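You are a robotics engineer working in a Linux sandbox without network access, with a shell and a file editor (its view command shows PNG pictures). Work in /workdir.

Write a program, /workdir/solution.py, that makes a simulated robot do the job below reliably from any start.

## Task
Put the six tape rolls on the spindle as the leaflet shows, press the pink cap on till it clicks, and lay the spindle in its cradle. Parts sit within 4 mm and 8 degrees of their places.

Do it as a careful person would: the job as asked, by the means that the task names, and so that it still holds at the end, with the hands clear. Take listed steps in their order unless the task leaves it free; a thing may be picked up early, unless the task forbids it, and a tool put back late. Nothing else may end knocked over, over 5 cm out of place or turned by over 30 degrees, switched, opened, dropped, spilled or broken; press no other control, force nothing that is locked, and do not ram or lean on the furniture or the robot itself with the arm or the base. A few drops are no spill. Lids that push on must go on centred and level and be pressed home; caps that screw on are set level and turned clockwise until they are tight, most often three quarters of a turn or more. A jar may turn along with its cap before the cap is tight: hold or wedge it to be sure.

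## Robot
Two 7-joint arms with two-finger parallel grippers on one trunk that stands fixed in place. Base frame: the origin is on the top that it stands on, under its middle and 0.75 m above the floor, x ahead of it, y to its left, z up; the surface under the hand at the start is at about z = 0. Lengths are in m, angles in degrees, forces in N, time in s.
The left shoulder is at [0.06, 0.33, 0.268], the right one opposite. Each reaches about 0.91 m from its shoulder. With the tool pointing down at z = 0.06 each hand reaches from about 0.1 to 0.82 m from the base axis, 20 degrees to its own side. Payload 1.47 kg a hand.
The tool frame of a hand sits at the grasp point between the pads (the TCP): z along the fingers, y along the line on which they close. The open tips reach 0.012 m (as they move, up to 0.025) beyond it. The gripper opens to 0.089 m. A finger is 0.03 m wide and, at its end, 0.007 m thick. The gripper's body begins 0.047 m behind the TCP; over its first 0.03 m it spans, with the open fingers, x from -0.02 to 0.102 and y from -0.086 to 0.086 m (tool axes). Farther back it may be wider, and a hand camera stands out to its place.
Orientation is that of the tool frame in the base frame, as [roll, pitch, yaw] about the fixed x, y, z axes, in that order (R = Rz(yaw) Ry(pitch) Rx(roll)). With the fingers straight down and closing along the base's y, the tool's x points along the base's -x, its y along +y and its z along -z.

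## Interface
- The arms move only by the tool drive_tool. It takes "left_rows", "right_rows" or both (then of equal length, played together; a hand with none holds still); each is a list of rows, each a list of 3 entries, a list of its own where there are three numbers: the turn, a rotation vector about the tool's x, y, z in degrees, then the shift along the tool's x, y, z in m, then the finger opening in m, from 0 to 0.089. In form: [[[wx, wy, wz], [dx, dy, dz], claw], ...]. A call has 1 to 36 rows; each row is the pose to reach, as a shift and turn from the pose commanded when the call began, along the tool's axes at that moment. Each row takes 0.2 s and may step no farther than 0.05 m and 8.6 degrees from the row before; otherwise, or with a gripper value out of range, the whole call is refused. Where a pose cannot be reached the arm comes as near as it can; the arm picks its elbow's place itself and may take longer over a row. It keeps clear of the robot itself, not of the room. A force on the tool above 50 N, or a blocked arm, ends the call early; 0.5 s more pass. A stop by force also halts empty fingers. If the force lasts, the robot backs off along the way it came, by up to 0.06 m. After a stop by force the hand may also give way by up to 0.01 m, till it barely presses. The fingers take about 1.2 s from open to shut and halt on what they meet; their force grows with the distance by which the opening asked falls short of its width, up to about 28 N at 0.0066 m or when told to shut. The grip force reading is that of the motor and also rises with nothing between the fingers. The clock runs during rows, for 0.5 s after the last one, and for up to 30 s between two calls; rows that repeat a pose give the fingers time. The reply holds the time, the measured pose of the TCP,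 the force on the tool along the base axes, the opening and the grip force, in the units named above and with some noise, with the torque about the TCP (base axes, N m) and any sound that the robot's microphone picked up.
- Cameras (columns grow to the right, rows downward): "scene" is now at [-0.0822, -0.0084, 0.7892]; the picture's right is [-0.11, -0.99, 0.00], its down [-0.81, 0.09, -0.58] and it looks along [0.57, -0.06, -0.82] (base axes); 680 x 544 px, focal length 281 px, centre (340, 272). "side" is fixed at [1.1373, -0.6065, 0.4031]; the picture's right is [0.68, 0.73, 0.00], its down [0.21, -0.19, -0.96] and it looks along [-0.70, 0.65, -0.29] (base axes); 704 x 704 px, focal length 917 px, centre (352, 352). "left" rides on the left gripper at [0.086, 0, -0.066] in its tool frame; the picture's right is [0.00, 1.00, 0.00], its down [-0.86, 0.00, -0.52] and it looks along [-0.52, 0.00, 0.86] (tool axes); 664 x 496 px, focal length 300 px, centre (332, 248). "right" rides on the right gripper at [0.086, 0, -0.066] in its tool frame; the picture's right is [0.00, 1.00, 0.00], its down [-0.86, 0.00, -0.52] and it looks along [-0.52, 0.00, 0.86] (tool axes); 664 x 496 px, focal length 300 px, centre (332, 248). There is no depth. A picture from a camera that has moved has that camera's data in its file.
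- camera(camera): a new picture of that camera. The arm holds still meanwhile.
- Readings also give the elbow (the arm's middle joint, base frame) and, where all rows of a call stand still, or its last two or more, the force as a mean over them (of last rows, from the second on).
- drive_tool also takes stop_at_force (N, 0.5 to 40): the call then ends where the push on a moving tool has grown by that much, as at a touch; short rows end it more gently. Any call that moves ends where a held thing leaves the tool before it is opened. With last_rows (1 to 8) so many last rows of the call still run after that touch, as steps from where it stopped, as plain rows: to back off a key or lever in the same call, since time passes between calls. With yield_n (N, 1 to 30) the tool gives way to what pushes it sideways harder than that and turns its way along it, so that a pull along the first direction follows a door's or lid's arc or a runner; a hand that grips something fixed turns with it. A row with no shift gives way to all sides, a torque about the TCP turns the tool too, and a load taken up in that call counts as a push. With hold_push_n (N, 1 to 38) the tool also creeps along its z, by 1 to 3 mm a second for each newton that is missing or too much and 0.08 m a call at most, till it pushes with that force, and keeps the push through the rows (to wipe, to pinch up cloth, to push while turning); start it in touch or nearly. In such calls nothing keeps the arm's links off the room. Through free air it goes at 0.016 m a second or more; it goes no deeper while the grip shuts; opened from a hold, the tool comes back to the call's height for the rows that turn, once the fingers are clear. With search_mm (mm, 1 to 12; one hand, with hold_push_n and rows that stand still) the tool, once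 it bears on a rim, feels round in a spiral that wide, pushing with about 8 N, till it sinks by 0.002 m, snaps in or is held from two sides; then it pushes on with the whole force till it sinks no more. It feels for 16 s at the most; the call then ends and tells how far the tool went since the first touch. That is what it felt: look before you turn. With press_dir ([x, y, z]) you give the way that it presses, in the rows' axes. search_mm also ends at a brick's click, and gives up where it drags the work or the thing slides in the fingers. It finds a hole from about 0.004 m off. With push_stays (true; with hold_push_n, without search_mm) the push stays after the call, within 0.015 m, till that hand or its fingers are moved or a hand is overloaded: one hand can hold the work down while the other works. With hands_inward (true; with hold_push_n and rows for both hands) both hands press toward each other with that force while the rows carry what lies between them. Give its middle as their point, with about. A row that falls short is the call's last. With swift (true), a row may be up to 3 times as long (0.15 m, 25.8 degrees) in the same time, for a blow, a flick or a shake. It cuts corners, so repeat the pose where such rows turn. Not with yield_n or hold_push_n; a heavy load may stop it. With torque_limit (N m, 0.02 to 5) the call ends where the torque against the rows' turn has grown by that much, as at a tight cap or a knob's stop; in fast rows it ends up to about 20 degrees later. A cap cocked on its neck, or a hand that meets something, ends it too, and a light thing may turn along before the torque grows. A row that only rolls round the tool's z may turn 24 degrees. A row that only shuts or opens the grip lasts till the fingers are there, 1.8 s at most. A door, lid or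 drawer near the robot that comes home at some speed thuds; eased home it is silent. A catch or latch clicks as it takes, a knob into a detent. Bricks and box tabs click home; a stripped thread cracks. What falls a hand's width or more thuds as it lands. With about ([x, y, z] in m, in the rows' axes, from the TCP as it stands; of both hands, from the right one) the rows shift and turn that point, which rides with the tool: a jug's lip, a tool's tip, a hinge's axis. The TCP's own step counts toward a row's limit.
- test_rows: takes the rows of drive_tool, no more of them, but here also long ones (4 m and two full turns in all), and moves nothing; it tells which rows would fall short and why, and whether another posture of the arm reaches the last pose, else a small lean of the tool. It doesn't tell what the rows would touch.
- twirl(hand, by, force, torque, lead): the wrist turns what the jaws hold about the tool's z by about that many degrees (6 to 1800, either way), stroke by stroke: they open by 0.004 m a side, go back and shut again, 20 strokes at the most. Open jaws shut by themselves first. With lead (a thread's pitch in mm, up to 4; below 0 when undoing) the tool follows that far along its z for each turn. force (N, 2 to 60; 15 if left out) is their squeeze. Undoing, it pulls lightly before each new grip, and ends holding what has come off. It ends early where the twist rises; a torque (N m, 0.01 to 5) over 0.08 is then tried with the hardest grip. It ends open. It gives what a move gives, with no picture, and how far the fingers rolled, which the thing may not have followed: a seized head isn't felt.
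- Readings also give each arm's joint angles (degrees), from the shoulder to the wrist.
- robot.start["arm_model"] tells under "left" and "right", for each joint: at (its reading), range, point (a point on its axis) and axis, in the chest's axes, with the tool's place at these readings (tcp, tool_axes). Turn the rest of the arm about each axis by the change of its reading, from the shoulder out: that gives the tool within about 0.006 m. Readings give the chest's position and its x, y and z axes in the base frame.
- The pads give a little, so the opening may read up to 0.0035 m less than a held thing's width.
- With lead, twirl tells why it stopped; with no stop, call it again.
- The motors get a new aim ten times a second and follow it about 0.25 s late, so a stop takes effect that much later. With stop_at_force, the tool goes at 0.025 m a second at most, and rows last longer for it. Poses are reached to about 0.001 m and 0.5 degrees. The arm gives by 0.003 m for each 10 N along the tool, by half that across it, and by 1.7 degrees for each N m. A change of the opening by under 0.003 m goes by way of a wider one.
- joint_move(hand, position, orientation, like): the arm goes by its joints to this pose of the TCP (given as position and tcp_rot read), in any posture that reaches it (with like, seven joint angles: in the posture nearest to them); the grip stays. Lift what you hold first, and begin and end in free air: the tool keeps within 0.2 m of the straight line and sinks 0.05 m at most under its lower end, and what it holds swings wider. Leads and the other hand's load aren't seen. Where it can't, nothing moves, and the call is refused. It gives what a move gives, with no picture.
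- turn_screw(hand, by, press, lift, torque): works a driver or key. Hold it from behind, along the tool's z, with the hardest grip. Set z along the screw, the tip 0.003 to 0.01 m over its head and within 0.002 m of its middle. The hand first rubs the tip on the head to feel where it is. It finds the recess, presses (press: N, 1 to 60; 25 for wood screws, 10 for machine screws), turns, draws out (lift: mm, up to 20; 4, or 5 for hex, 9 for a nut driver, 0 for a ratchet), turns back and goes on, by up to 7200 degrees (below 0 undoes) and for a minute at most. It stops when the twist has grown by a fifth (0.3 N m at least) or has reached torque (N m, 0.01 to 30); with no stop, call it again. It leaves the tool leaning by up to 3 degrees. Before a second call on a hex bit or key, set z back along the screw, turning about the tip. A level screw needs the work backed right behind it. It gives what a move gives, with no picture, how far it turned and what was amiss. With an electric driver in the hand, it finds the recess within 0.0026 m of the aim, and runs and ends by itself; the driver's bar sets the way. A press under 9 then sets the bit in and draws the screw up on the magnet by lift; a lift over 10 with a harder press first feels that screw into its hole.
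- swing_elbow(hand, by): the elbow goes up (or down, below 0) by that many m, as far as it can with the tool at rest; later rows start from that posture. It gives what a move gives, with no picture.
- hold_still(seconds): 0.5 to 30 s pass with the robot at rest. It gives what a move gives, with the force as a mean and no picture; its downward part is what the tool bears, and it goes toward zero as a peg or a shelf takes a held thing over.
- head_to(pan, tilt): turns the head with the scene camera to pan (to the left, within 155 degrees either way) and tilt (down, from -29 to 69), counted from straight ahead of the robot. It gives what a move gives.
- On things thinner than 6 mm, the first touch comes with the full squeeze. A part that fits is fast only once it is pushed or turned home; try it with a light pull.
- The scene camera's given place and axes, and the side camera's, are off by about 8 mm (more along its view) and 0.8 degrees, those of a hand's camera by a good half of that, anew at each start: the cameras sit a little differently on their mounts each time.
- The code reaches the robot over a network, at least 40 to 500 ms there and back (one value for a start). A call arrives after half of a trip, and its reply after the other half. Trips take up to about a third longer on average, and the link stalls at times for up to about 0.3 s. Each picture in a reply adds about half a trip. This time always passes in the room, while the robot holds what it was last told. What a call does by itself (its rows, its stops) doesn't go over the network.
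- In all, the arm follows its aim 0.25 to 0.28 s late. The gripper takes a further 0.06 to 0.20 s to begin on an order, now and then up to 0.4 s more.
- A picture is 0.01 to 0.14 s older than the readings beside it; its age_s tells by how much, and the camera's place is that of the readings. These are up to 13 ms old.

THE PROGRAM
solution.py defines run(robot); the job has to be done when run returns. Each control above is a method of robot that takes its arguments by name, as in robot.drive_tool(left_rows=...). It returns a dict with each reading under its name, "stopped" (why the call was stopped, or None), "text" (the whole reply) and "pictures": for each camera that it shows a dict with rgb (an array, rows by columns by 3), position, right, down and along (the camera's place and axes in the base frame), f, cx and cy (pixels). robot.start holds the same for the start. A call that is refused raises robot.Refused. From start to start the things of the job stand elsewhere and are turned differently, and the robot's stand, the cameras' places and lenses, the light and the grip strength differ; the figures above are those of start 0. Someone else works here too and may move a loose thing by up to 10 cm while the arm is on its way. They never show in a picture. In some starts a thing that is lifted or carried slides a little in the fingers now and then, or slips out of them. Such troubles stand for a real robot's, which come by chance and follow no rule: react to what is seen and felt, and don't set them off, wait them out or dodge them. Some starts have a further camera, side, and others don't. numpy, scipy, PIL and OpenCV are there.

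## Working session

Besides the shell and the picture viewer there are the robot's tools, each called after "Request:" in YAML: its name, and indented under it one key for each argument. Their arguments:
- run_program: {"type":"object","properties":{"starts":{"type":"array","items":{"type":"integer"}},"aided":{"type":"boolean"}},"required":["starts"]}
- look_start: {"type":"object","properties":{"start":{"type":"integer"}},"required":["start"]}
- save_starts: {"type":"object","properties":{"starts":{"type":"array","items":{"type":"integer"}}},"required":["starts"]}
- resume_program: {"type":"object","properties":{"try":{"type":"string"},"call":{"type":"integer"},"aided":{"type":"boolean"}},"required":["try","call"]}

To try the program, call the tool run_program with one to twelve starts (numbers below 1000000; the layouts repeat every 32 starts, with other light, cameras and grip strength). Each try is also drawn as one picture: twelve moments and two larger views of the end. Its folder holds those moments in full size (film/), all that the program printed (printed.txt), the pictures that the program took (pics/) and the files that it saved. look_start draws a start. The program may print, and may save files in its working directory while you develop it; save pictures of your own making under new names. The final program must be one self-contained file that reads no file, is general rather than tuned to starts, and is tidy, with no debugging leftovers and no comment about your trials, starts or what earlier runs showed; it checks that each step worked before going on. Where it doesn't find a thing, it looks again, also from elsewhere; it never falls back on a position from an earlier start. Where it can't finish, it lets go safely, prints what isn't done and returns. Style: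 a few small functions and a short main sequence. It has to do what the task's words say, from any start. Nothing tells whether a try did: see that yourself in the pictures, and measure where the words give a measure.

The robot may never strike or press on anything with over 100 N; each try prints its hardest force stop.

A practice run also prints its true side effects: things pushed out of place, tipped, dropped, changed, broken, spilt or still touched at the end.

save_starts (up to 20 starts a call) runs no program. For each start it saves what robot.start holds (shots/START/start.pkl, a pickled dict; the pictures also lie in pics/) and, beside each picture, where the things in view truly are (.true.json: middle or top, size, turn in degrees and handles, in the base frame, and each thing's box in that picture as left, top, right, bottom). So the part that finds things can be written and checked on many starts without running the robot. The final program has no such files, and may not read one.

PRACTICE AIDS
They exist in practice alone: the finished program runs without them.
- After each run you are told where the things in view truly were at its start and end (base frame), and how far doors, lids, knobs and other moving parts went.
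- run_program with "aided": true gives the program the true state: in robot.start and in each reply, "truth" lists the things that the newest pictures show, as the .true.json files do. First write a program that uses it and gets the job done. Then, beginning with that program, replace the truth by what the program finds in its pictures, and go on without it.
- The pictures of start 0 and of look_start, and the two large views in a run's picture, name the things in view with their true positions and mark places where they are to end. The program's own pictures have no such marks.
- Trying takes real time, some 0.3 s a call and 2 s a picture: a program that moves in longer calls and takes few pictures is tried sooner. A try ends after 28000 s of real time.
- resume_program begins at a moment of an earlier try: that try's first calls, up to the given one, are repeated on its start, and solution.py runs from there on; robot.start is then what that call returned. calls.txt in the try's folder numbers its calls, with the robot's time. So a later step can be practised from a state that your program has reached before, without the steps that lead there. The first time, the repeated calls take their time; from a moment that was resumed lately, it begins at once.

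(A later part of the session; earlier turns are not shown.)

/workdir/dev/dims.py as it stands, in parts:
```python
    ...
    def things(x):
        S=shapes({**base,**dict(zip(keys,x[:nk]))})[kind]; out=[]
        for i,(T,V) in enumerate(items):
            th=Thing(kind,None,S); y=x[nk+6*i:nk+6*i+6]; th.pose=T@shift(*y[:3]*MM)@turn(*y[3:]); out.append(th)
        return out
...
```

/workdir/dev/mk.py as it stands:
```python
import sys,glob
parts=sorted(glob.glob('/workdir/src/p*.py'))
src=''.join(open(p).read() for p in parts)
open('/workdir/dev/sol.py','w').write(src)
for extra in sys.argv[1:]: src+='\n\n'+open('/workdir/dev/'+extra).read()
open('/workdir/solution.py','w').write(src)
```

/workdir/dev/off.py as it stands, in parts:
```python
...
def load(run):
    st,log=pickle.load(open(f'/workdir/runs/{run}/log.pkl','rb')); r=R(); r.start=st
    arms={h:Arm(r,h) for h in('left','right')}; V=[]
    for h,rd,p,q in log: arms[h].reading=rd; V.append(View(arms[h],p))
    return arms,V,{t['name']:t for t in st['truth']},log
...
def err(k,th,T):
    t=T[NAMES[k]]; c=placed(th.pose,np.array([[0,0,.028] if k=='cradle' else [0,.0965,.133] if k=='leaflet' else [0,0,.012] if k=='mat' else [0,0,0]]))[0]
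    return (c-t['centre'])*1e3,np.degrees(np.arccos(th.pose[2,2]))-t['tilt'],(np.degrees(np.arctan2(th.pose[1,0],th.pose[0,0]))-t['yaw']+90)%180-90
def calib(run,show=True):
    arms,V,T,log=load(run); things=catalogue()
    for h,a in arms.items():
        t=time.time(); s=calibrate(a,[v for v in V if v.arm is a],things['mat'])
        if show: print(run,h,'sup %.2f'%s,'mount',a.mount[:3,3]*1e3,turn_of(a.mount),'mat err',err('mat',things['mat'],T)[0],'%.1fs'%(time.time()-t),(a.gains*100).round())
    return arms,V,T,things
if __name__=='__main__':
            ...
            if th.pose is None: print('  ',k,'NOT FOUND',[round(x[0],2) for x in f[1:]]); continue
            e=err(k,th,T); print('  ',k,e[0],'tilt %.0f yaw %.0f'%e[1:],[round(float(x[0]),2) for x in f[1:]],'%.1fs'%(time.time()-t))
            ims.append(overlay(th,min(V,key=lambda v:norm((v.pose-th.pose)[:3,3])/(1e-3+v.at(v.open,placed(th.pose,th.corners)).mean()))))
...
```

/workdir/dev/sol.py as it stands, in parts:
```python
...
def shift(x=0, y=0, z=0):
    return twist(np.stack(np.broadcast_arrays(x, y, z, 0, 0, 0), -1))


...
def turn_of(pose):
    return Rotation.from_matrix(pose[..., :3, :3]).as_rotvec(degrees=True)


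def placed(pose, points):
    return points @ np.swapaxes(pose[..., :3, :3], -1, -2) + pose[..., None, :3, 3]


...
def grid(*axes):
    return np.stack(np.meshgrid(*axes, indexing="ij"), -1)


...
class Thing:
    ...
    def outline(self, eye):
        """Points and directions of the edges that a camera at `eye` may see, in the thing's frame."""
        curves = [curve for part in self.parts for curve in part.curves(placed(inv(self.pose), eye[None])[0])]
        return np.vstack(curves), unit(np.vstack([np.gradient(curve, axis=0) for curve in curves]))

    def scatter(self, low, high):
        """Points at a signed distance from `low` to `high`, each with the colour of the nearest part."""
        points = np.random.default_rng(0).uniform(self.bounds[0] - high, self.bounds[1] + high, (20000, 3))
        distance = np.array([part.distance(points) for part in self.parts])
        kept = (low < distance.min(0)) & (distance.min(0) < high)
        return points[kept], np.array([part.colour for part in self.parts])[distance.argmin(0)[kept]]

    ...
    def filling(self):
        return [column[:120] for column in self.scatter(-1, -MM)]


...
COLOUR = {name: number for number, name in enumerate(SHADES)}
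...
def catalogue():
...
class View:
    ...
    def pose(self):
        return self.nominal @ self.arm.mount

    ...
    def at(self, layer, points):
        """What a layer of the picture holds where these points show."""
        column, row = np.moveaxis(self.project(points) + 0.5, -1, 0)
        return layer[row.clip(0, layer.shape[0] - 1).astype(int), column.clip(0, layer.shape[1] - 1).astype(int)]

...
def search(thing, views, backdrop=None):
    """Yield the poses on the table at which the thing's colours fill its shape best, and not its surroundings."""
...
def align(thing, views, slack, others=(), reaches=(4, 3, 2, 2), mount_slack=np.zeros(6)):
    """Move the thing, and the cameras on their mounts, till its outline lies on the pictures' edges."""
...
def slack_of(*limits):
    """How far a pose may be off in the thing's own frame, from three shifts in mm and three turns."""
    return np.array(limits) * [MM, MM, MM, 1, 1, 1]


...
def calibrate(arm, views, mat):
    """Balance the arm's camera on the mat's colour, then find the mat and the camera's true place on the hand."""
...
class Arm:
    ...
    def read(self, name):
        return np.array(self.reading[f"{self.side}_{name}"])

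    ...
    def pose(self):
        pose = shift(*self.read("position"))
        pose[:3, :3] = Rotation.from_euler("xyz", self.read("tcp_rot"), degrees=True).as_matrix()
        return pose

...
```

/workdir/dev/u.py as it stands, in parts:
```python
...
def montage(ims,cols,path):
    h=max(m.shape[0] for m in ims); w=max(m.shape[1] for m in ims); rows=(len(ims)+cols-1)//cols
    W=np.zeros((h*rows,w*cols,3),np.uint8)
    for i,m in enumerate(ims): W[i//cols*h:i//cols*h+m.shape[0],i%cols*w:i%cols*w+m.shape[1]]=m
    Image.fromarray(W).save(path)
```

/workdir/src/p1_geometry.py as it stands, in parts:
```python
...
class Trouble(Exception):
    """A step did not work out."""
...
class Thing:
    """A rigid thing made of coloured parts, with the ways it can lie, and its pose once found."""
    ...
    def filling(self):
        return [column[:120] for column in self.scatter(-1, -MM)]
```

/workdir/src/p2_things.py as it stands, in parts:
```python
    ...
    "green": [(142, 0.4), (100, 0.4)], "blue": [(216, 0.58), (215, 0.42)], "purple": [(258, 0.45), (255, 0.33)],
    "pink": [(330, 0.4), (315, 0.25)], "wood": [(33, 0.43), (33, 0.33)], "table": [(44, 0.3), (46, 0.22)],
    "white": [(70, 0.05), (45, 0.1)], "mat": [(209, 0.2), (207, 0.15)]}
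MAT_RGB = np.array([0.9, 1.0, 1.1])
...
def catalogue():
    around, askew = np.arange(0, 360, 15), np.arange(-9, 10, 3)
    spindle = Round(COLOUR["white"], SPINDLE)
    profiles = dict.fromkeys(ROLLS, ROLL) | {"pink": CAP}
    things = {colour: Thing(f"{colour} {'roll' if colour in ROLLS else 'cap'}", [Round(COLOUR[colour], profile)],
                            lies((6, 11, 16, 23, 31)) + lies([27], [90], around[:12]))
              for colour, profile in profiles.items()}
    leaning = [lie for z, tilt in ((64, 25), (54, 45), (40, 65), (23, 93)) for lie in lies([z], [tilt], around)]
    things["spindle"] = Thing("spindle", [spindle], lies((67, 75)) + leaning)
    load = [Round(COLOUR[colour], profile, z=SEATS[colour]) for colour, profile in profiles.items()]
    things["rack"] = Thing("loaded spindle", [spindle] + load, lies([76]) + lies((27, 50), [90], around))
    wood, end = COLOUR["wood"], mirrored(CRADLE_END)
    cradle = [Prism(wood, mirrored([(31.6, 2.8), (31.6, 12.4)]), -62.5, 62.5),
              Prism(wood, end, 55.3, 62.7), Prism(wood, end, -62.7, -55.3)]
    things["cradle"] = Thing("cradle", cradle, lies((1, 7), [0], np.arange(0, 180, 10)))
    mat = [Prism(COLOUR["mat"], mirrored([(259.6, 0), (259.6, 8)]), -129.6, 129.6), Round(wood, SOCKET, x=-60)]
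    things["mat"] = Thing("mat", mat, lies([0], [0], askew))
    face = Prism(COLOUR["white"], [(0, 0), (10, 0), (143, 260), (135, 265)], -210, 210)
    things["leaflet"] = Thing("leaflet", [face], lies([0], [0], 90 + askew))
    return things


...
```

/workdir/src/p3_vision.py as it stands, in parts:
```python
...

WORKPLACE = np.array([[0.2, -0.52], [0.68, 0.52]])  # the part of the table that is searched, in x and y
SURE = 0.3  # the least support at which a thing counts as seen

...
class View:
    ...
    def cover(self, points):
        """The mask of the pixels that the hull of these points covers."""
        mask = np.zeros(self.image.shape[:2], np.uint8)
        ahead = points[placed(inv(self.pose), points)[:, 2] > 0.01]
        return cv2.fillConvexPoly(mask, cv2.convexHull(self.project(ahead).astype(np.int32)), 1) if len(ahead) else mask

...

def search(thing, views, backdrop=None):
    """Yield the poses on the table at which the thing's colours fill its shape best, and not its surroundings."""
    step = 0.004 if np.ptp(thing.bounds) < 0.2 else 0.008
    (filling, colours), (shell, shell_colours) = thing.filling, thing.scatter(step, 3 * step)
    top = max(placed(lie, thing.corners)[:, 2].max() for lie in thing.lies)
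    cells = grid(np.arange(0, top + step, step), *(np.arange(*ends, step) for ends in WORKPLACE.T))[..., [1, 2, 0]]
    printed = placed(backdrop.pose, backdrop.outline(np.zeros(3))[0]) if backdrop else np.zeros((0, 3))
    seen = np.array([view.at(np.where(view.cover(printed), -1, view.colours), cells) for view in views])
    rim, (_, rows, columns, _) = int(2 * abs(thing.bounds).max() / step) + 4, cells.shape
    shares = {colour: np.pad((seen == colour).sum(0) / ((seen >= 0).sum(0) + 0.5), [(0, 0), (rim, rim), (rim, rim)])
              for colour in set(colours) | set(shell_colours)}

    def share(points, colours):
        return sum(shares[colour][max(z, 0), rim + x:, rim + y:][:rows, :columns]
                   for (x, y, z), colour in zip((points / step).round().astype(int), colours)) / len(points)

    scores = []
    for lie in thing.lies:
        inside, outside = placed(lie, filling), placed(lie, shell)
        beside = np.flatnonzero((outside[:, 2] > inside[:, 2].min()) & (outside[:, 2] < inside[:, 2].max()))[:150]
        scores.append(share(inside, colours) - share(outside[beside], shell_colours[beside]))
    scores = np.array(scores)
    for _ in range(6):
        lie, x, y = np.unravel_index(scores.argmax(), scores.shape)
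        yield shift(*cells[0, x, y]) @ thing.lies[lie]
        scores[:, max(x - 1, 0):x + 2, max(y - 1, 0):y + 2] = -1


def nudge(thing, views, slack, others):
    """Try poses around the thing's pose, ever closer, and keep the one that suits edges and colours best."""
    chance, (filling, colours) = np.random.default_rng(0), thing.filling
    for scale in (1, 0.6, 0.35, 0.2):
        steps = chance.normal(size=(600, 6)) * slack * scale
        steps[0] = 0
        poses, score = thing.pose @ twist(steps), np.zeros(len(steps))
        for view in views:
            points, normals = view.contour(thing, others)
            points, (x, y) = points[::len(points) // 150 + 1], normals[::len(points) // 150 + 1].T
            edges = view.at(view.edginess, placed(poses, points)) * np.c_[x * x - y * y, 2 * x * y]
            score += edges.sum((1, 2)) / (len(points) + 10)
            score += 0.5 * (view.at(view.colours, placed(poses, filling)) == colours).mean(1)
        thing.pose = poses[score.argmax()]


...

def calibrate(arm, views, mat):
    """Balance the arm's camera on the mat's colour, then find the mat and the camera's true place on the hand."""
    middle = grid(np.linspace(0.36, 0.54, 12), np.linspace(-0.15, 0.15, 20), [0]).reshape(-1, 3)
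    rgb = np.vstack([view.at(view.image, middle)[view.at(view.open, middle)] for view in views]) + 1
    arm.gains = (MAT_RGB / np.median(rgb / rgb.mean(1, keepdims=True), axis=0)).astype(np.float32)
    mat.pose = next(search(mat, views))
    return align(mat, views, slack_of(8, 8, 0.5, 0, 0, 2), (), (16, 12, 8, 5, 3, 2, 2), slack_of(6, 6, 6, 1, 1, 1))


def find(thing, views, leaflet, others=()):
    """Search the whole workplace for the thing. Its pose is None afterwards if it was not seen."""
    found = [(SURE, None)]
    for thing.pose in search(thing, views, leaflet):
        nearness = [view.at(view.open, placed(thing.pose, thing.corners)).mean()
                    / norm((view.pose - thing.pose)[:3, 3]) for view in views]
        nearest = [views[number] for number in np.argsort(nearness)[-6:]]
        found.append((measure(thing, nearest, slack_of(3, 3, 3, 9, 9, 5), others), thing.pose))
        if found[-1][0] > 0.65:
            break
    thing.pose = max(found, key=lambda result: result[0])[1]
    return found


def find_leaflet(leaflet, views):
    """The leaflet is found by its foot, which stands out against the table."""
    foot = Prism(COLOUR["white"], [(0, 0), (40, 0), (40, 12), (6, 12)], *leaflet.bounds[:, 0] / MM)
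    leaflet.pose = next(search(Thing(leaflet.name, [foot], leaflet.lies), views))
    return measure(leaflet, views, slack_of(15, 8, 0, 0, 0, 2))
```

View /workdir/pics/m.png

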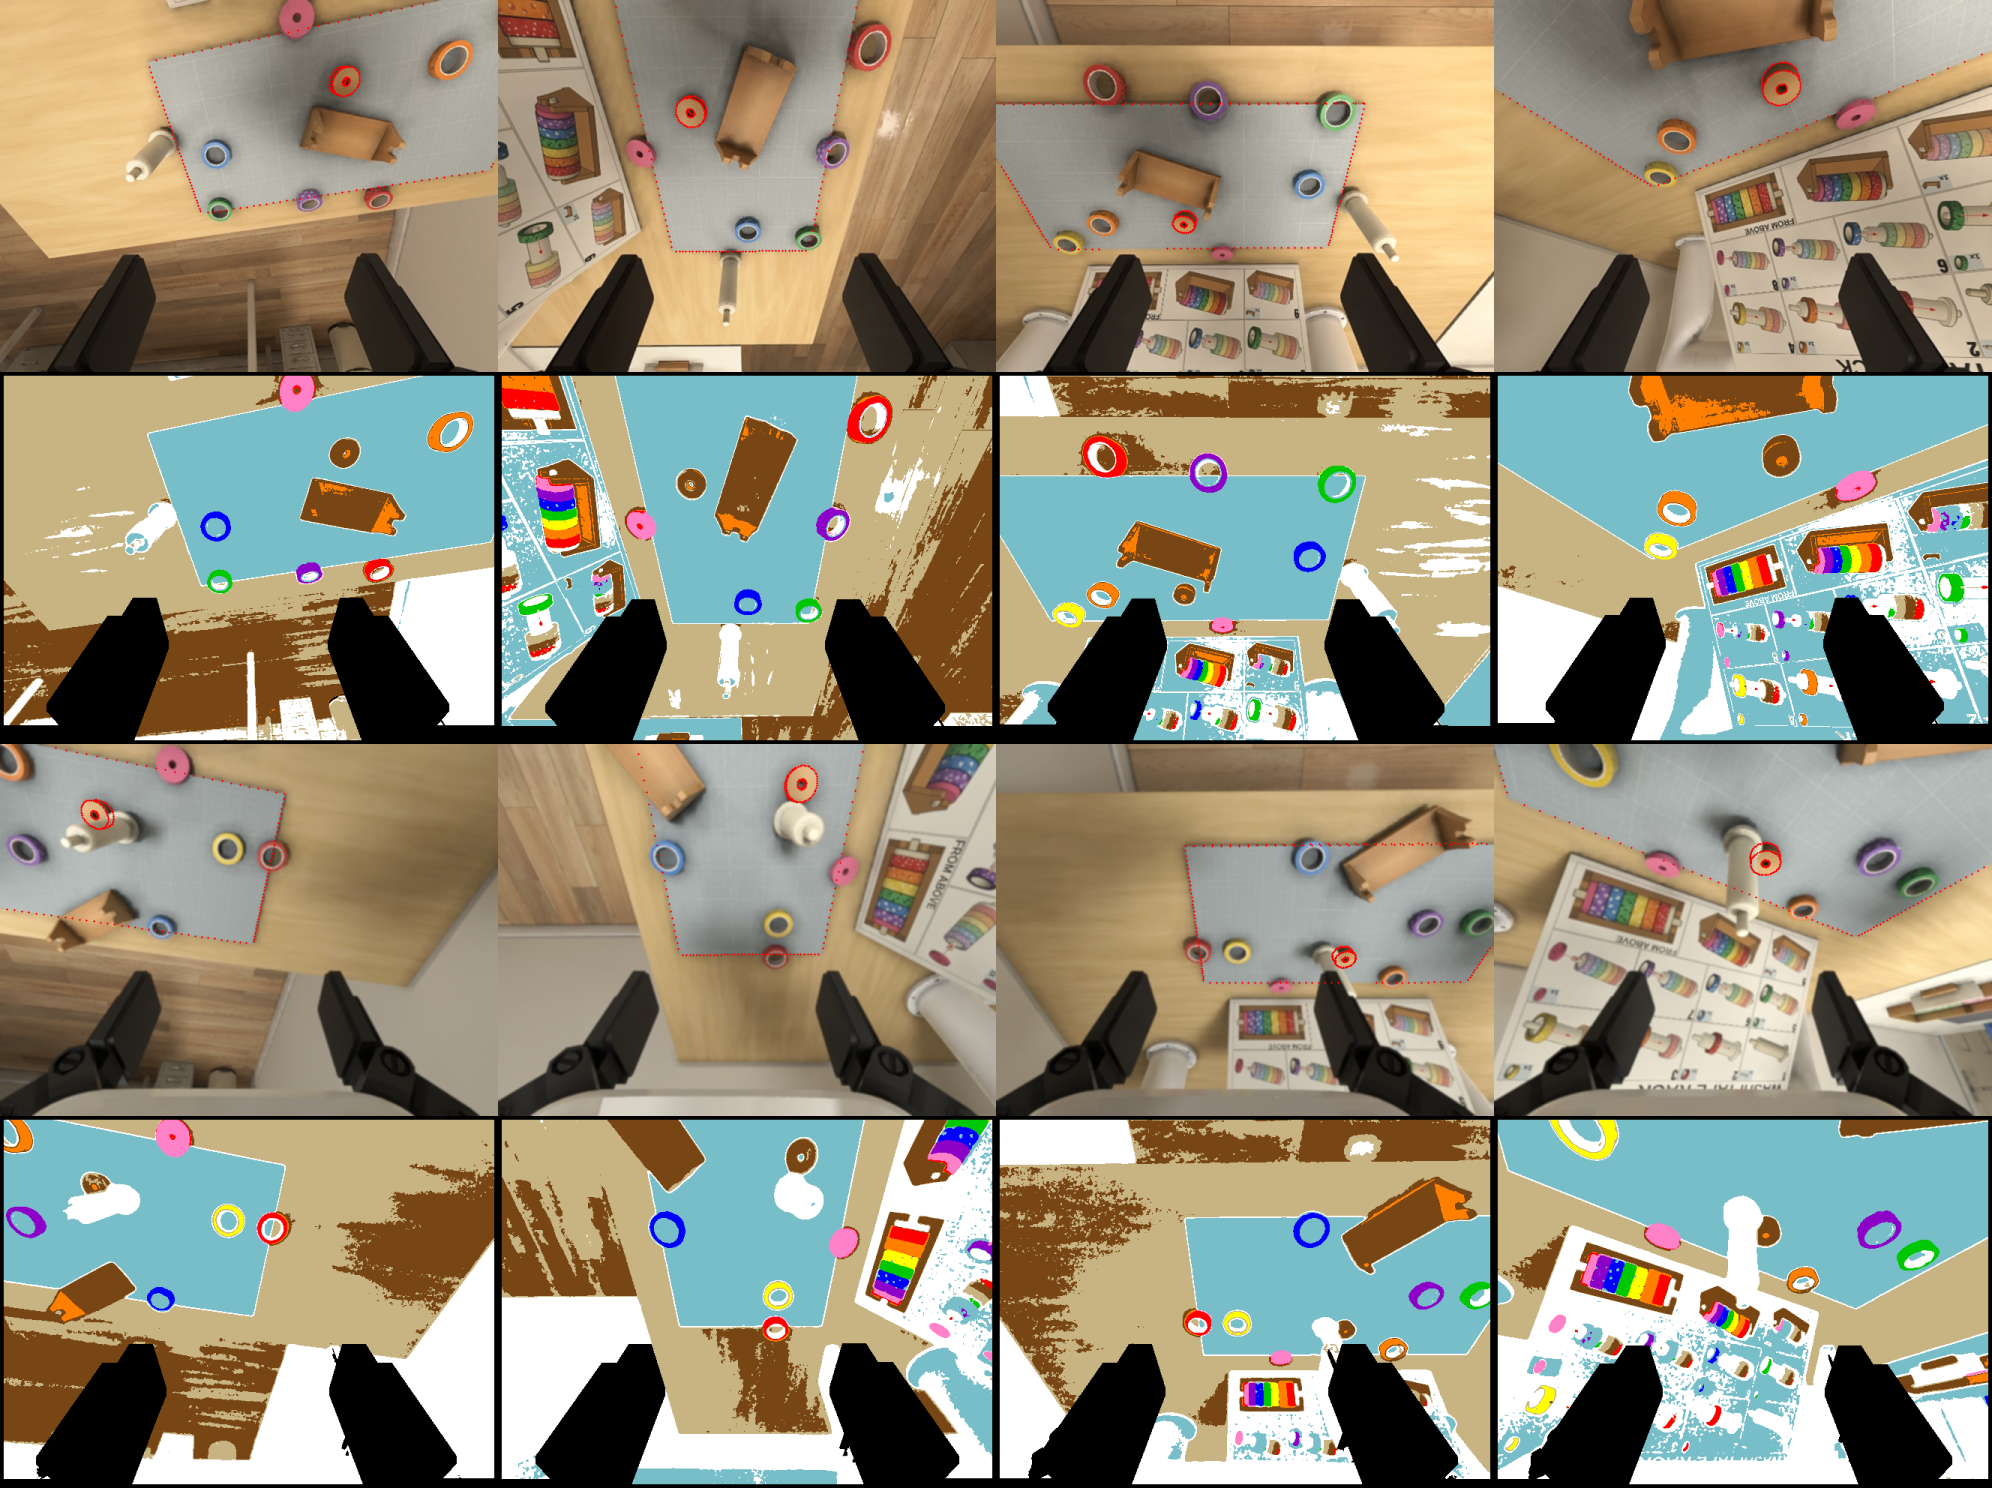

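```bash
cd /workdir/dev; cat > t.py <<'EOF'
from off import *
import sol
arms,V,T,log=load('008_start4'); things=catalogue(); a=arms['right']; W=[v for v in V if v.arm is a]; mat=things['mat']
o=sol.align
def al(thing,views,slack,others,reaches,ms):
    print('search',[ (p[:2,3]*1e3,turn_of(p)[2].round()) for p in search(mat,views)])
    for r in reaches: s=o(thing,views,slack,others,(r,),ms); print(r,s,thing.pose[:3,3]*1e3,a.mount[:3,3]*1e3)
sol.align=al
calibrate(a,W,mat)
f=mat.filling[0]; print(len(f)); sh=mat.scatter(.008,.024)[0]; print(len(sh),((sh[:,2]>f[:,2].min())&(sh[:,2]<f[:,2].max())).sum(),f[:,2].min(),f[:,2].max())
EOF
python3 t.py
```

```text
search [(array([456.,  16.]), np.float64(0.0)), (array([448., -64.]), np.float64(0.0)), (array([448., -80.]), np.float64(0.0)), (array([448., -40.]), np.float64(3.0)), (array([448.,   0.]), np.float64(3.0)), (array([448., -16.]), np.float64(0.0))]
16 0.07642526643072393 [450.6  16.4  -4.4] [  7.2 -14.9   4.3]
12 0.12811618844983774 [450.7  18.   -6. ] [ 11.1 -21.9   7.5]
8 0.1612952686663516 [451.6  18.9  -6.5] [  8.6 -25.5  10. ]
5 0.2066198944131225 [451.8  19.3  -6.7] [  7.4 -27.2  11. ]
3 0.25546116365022337 [452.   19.5  -6.8] [  6.8 -27.9  11.4]
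2 0.2828913790326083 [452.   19.6  -6.9] [  6.2 -28.1  11.3]
2 0.2868868673572242 [452.1  19.7  -6.9] [  5.5 -28.1  11.3]
120
9581 271 0.001006314492245381 0.006918390233029241
```

```bash
cd /workdir/dev; cat > t.py <<'EOF'
from off import *
import sol
arms,V,T,log=load('008_start4'); things=catalogue(); a=arms['right']; W=[v for v in V if v.arm is a]; mat=things['mat']
a.gains=np.array([.87,.99,1.16],np.float32)
cells=grid(np.arange(.2,.68,.002),np.arange(-.52,.52,.002),[0.004])[:,:,0]
seen=np.array([v.at(v.colours,cells) for v in W]); sh=(seen==COLOUR['mat']).sum(0)/((seen>=0).sum(0)+.5)
m=np.repeat((sh*255).astype(np.uint8)[...,None],3,2)
for p in mat.filling[0]+[.45,-.04,0]: cv2.circle(m,(int((p[1]+.52)/.002),int((p[0]-.2)/.002)),2,(255,0,0),-1)
s=mat.scatter(.008,.024)[0]; s=s[(s[:,2]>.001)&(s[:,2]<.007)][:150]
for p in s+[.45,-.04,0]: cv2.circle(m,(int((p[1]+.52)/.002),int((p[0]-.2)/.002)),2,(0,255,0),-1)
montage([cv2.resize(m,None,fx=2,fy=2)],1,'/workdir/pics/m.png')
EOF
python3 t.py
```

```text
(no output)
```

View /workdir/pics/m.png

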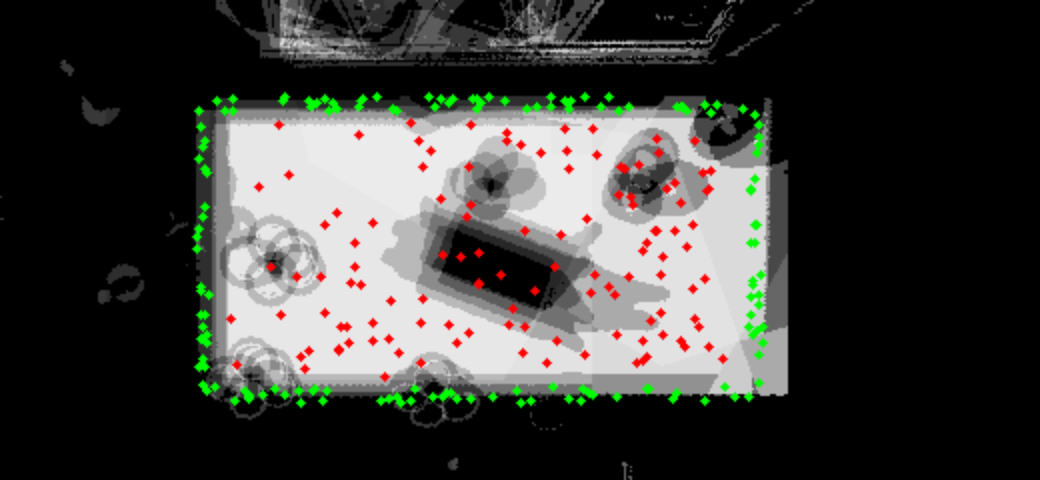

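```bash
cd /workdir/dev; cat > t.py <<'EOF'
from off import *
import sol
for s,h in(('4','right'),('13','left')):
    arms,V,T,log=load('008_start'+s); things=catalogue(); a=arms[h]; W=[v for v in V if v.arm is a]; mat=things['mat']
    mat.pose=shift(.45,-.04)
    for i in range(3): print(align(mat, W, slack_of(8, 8, 0.5, 0, 0, 2), (), (24,16, 12, 8, 5, 3, 2, 2), slack_of(6, 6, 6, 1, 1, 1)),a.mount[:3,3]*1e3,turn_of(a.mount),mat.pose[:3,3]*1e3,W[0].focal,W[0].centre)
EOF
python3 t.py
```

```text
0.8983007780127021 [-1.4 -4.5 10.1] [0.9 0.6 0.2] [450.4 -39.3   0.3] 300.0 [332. 248.]
0.8977228181838002 [-1.4 -4.4 10. ] [0.9 0.6 0.2] [450.4 -39.3   0.3] 300.0 [332. 248.]
0.8984220838997492 [-1.4 -4.4 10. ] [0.9 0.6 0.2] [450.4 -39.3   0.4] 300.0 [332. 248.]
0.6367814834378792 [  7.5   1.8 -13.7] [ 0.  -0.5  0.1] [449.7 -39.2  -0.3] 300.0 [332. 248.]
0.629702104328472 [  7.6   1.7 -13.6] [ 0.  -0.6  0.1] [449.7 -39.2  -0.4] 300.0 [332. 248.]
0.6372564498533982 [  7.6   1.6 -13.6] [ 0.  -0.6  0.1] [449.7 -39.2  -0.5] 300.0 [332. 248.]
```

```bash
cd /workdir && python3 - <<'EOF'
s=open('src/p3_vision.py').read()
s=s.replace("def search(thing, views, backdrop=None):","def search(thing, views, backdrop=None, region=WORKPLACE):").replace("WORKPLACE.T","region.T").replace("else 0.008","else 0.01")
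s=s.replace("next(search(Thing(leaflet.name, [foot], leaflet.lies), views))","next(search(Thing(leaflet.name, [foot], leaflet.lies), views, region=np.array([[0.1, -0.5], [0.4, 0.5]])))")
s=s.replace("[0.68, 0.52]","[0.66, 0.52]").replace("SURE = 0.3 ","SURE = 0.35 ")
s=s.replace("(filling, colours) = np.random.default_rng(0), thing.filling","(filling, colours) = np.random.default_rng(0), (column[:80] for column in thing.filling)")
i=s.index('def calibrate('); j=s.index('def find(')
s=s[:i]+'''def calibrate(arms, views, mat):
    """Balance the cameras on the mat's colour, then find the mat and the cameras' true places on the hands."""
    middle = grid(np.linspace(0.36, 0.54, 12), np.linspace(-0.15, 0.15, 20), [0]).reshape(-1, 3)
    own = {arm: [view for view in views if view.arm is arm] for arm in arms}
    for arm in arms:
        rgb = np.vstack([view.at(view.image, middle)[view.at(view.open, middle)] for view in own[arm]]) + 1
        arm.gains = np.float32(MAT_RGB / np.median(rgb / rgb.mean(1, keepdims=True), axis=0))
    for mat.pose in search(mat, views):
        for arm in arms:
            arm.mount = np.eye(4)
        if all(align(mat, own[arm], slack_of(8, 8, 0.5, 0, 0, 2), (), (30, 22, 16, 12, 8, 5, 3, 2, 2),
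                     slack_of(6, 6, 8, 1, 1, 1)) > 0.45 for arm in arms):
            return
    raise Trouble("the mat was not found")


'''+s[j:]
open('src/p3_vision.py','w').write(s)
s=open('src/p1_geometry.py').read()
s=s.replace("column[:120]","column[:200]"); open('src/p1_geometry.py','w').write(s)
s=open('src/p2_things.py').read()
s=s.replace('"white": [(70, 0.05), (45, 0.1)], "mat": [(209, 0.2), (207, 0.15)]','"white": [(45, 0.09), (210, 0.07)], "mat": [(209, 0.2)]').replace("[(0, 0), (10, 0), (143, 260), (135, 265)]","[(0, 0), (10, 0), (143, 260), (135, 265)]"); open('src/p2_things.py','w').write(s)
s=open('dev/off.py').read()
i=s.index("    for h,a in arms.items():\n        t=time"); j=s.index("    return arms,V,T,things")
s=s[:i]+'''    calibrate(list(arms.values()),V,things['mat'])
    if show: print(run,[np.r_[a.mount[:3,3]*1e3,turn_of(a.mount)] for a in arms.values()],'mat err',err('mat',things['mat'],T)[0])
'''+s[j:]
s=s.replace("np.arccos(th.pose[2,2])","np.arccos(min(1,th.pose[2,2]))")
s=s.replace("e=err(k,th,T); print(","e=err(k,th,T); e0=err('mat',things['mat'],T)[0]*[1,1,0]; bad=abs(e[0]-e0).max()>(5 if k=='leaflet' else 1.5) or abs(e[1])>3 or len(f)>2; bad and print(")
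open('dev/off.py','w').write(s)
EOF
cd dev; python3 mk.py; export OPENBLAS_NUM_THREADS=1; (python3 off.py 0 1 2 3 4 5 > a.txt &  python3 off.py 6 7 8 10 13 15 > b.txt; wait); cat a.txt b.txt
```

```text
008_start0 [array([-0.5, -3.8, -2.6, -0.4, -0. ,  0.2]), array([-1.1, -1. ,  3.9,  0.1, -0. , -0. ])] mat err [ 0.5  0.4 -0.2]
008_start1 [array([-1.6,  5.5,  2.9, -0. , -0.2,  0.3]), array([ 4.3,  4.4,  0.7, -0.5, -0.1,  0.1])] mat err [-0.2 -0.1  0.3]
   spindle [-0.2 -0.4 -0.3] tilt 0 yaw 60 [0.2, 0.2, 0.2, 0.73] 4.6s
   red [-0.2  0.4 -0.3] tilt 4 yaw -28 [0.69] 1.1s
008_start2 [array([-0.9,  2.9,  0.9,  0. , -0.3, -0.3]), array([-3.8, -7.1,  4.6,  0.5,  0.5,  0.3])] mat err [ 0.3 -0.   0.5]
   spindle [ 1.  -0.4 -0.3] tilt 0 yaw 48 [0.23, 0.24, 0.2, 0.25, 0.72] 6.5s
008_start3 [array([ 0.3,  1.2, -2.5, -0.3, -0.2,  0. ]), array([-1.9, -2.1, -1.7,  0.2,  0.5, -0.2])] mat err [-0.2  1.  -0.2]
   cradle [ 0.   1.1 -0.3] tilt 0 yaw 0 [0.21, 0.27, 0.26, 0.33, 0.69] 11.8s
   spindle [-0.1  0.7 -0.5] tilt 0 yaw -0 [0.16, 0.18, 0.17, 0.18, 0.12, 0.74] 5.3s
008_start4 [array([-0.9, -1.8,  2.9, -0.2, -0.1, -0.2]), array([-1.4, -4.7, 10.3,  0.9,  0.6,  0.2])] mat err [0.3 0.7 0.1]
   spindle [ 0.5  0.5 -0.4] tilt 0 yaw 24 [0.22, 0.75] 5.5s
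008_start5 [array([-2.9,  1.6,  6.7, -0. , -0.4,  0.1]), array([-2.3, -1.3,  4. , -0.2, -0.6,  0. ])] mat err [-0.2  1.  -0.2]
   spindle NOT FOUND [np.float64(0.2), np.float64(0.19), np.float64(0.21), np.float64(0.2), np.float64(0.19), np.float64(0.17)]
008_start6 [array([ 3.8,  3.5, -1.7,  0. , -0.1,  0.2]), array([ 2.9,  1.9,  1.5,  0.5, -0.3,  0. ])] mat err [-0.9 -0.2 -0. ]
   spindle NOT FOUND [np.float64(0.19), np.float64(0.19), np.float64(0.2), np.float64(0.19), np.float64(0.22), np.float64(0.17)]
008_start7 [array([-5. , -1. , -3. , -0.2,  0.2,  0.2]), array([ 1. , -6.2, -2.7, -0.2,  0.4,  0. ])] mat err [-0.9 -0.7 -0. ]
   spindle NOT FOUND [np.float64(0.2), np.float64(0.2), np.float64(0.21), np.float64(0.18), np.float64(0.17), np.float64(0.22)]
008_start8 [array([-1.5,  0.3,  7.1,  0. , -0.5,  0.2]), array([ 2. ,  2.8, -5.5, -0.1,  0.5, -0. ])] mat err [-0.1 -1.1 -0.1]
   spindle [ 0.1 -1.1 -1. ] tilt 0 yaw -68 [0.24, 0.29, 0.24, 0.2, 0.28, 0.73] 8.1s
008_start10 [array([ 3. , -0.4,  8.9, -0.3,  0.5,  0.3]), array([-0.2, -0.1,  5.9,  0.4, -0.4, -0.1])] mat err [-0.5  0.5  0.2]
   spindle NOT FOUND [np.float64(0.23), np.float64(0.21), np.float64(0.13), np.float64(0.22), np.float64(0.15), np.float64(0.23)]
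   red [-0.2  0.7  0.6] tilt 6 yaw -13 [0.67] 1.0s
008_start13 [array([  7.5,   1.8, -13.7,   0. ,  -0.5,   0.1]), array([-0.9,  2.5, -0.7,  0.2,  0.4, -0.4])] mat err [-0.1  0.9  0. ]
   spindle NOT FOUND [np.float64(0.19), np.float64(0.19), np.float64(0.18), np.float64(0.13), np.float64(0.2), np.float64(0.18)]
   red [-0.   1.   0.3] tilt 3 yaw -2 [0.65, 0.4, 0.64, 0.34, 0.64, 0.28] 4.8s
008_start15 [array([-0.8,  0.5, -2.1, -0.3,  0.1,  0.2]), array([ 5.5, -1.6, -7.7, -0.1, -0.3,  0.4])] mat err [-0.5  0.2  0.3]
   spindle [-0.6  0.1 -0.5] tilt 0 yaw -2 [0.23, 0.23, 0.22, 0.19, 0.22, 0.76] 8.1s
```

```bash
cd /workdir/dev; cat > t.py <<'EOF'
from off import *
ims=[]
for s,k,c in(('5','spindle','white'),('7','spindle','white'),('1','spindle','white'),('3','cradle','wood')):
    arms,V,T,things=calib('008_start'+s,False); L=things['leaflet']; find_leaflet(L,V)
    print([(p[:3,3]*1e3).round() for p in search(things[k],V,L)])
    pr=placed(L.pose,L.outline(np.zeros(3))[0])
    for z in(.02,.07):
        cells=grid(np.arange(.2,.66,.002),np.arange(-.52,.52,.002),[z])[:,:,0]
        seen=np.array([v.at(np.where(v.cover(pr),-1,v.colours),cells) for v in V]); sh=(seen==COLOUR[c]).sum(0)/((seen>=0).sum(0)+.5)
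        ims.append(cv2.resize(np.repeat((sh*255).astype(np.uint8)[...,None],3,2),None,fx=1.5,fy=1.5))
montage(ims,2,'/workdir/pics/m.png')
EOF
python3 t.py
```

```text
[array([644., 468.,  23.]), array([644., 460.,  23.]), array([644., 476.,  23.]), array([644., 452.,  23.]), array([644., 484.,  23.]), array([644., 444.,  23.])]
[array([644., 464.,  23.]), array([644., 472.,  23.]), array([644., 480.,  23.]), array([644., 456.,  23.]), array([644., 448.,  23.]), array([644., 488.,  23.])]
[array([644., 460.,  23.]), array([644., 472.,  23.]), array([644., 480.,  23.]), array([ 272., -176.,   54.]), array([644., 488.,  23.]), array([644., 452.,  23.])]
[array([420., 328.,   7.]), array([420., 336.,   7.]), array([412., 324.,   7.]), array([412., 332.,   1.]), array([404., 332.,   7.]), array([416., 316.,   7.])]
```

View /workdir/pics/m.png

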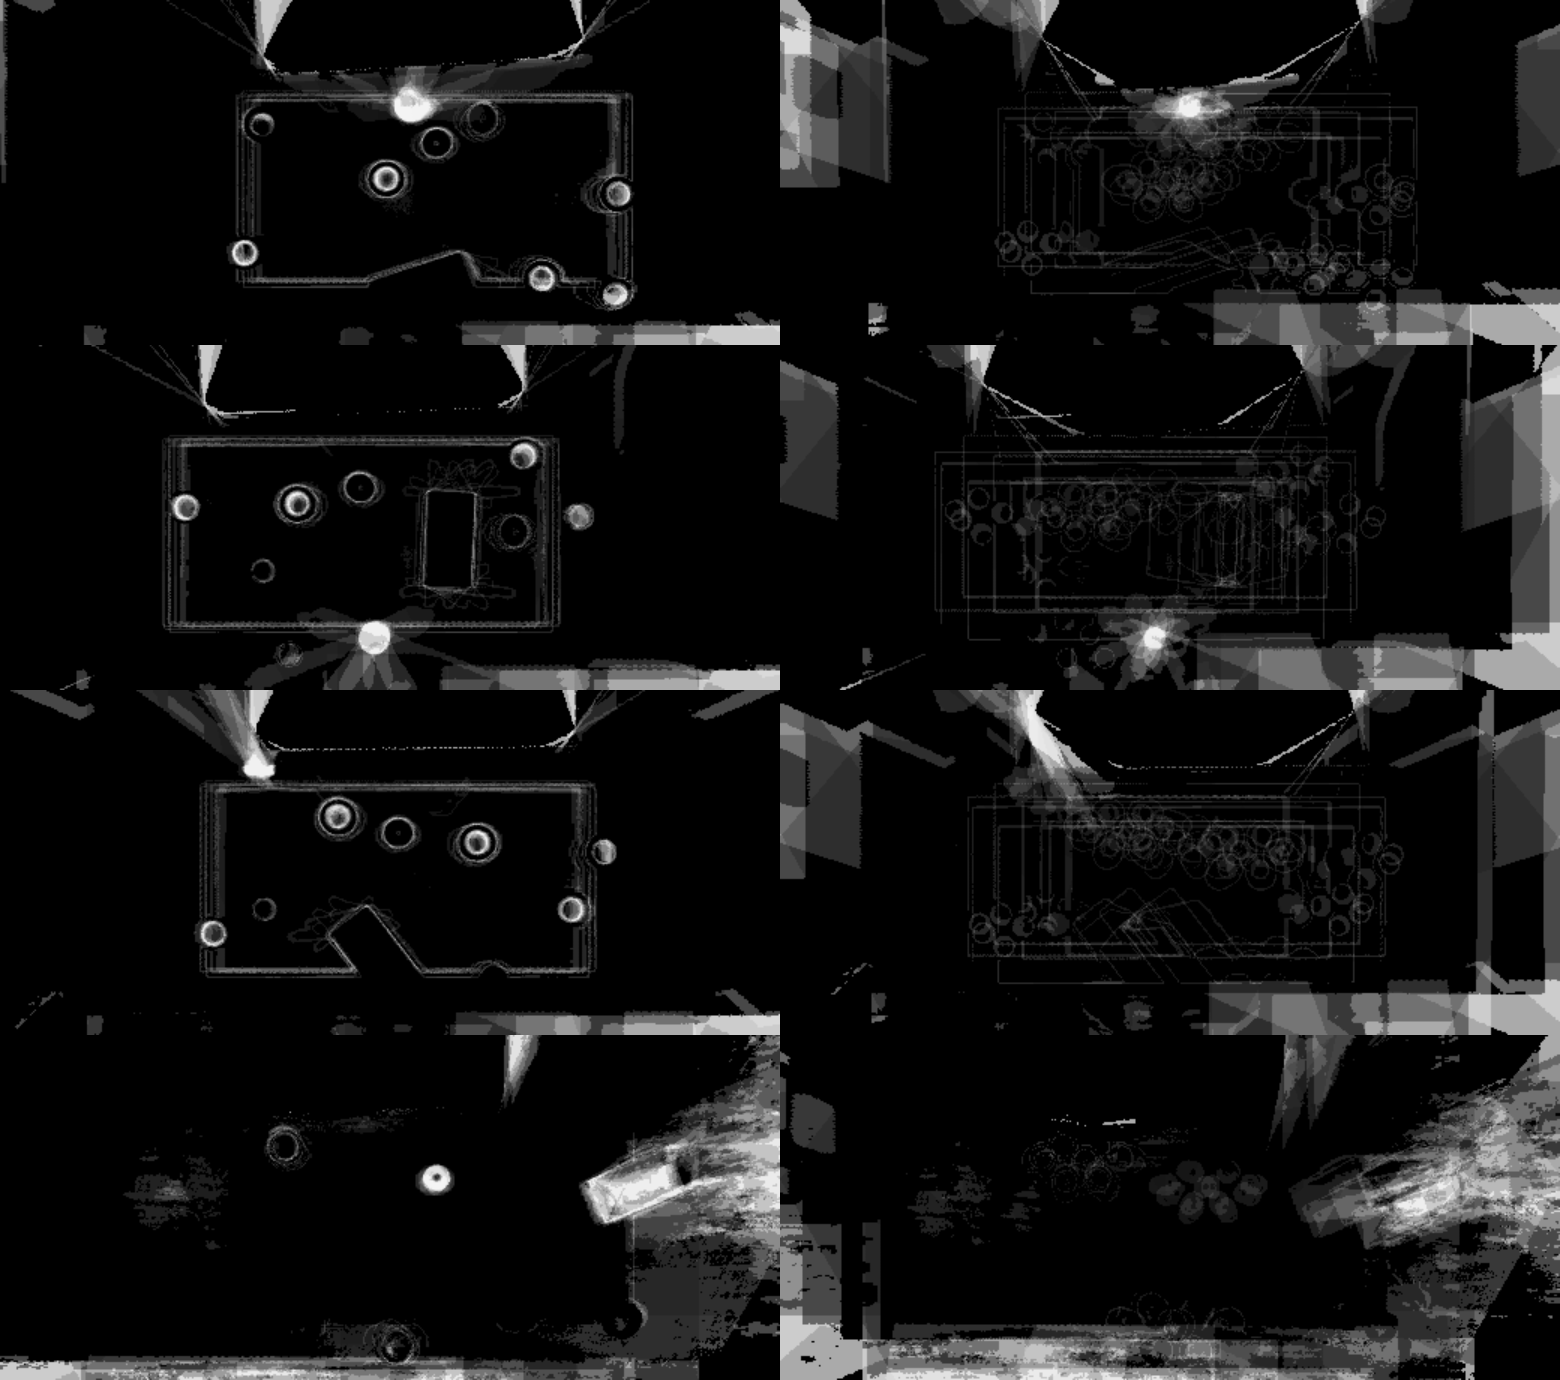

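```bash
cd /workdir && python3 - <<'EOF'
s=open('src/p3_vision.py').read()
s=s.replace('''    shares = {colour: np.pad((seen == colour).sum(0) / ((seen >= 0).sum(0) + 0.5), [(0, 0), (rim, rim), (rim, rim)])
              for colour in set(colours) | set(shell_colours)}
''','''    shares = {colour: np.pad(((seen == colour).sum(0) / ((seen >= 0).sum(0) + 0.5)) ** 2,
                             [(0, 0), (rim, rim), (rim, rim)], "edge") for colour in set(colours) | set(shell_colours)}
''')
s=s.replace('''    for _ in range(6):
        lie, x, y''','''    for tried in range(1, 9):
        lie, x, y''').replace("scores[:, max(x - 1, 0):x + 2, max(y - 1, 0):y + 2] = -1","scores[:, max(x - tried, 0):x + tried + 1, max(y - tried, 0):y + tried + 1] = -1")
open('src/p3_vision.py','w').write(s)
s=open('src/p2_things.py').read()
s=s.replace('"wood": [(33, 0.43), (33, 0.33)], "table": [(44, 0.3), (46, 0.22)]','"wood": [(31, 0.47), (33, 0.4), (33, 0.32)], "table": [(41, 0.37), (42, 0.29), (46, 0.22)]'); open('src/p2_things.py','w').write(s)
EOF
cd dev; python3 mk.py; export OPENBLAS_NUM_THREADS=1; (python3 off.py 0 1 2 3 4 5 > a.txt &  python3 off.py 6 7 8 10 13 15 > b.txt; wait); cat a.txt b.txt | cut -c1-150 | sed 's/\[array.*//'
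```

```text
008_start0 
008_start1 
   red [-0.2  0.4 -0.2] tilt 4 yaw -28 [0.69] 1.2s
008_start2 
008_start3 
008_start4 
008_start5 
008_start6 
008_start7 
008_start8 
008_start10 
   red [-0.2  0.7  0.6] tilt 6 yaw -13 [0.67] 1.6s
008_start13 
   red [-0.   1.   0.2] tilt 3 yaw -1 [0.65, 0.65, 0.28, 0.64, 0.29, 0.14, 0.16, 0.08] 5.5s
008_start15 
```

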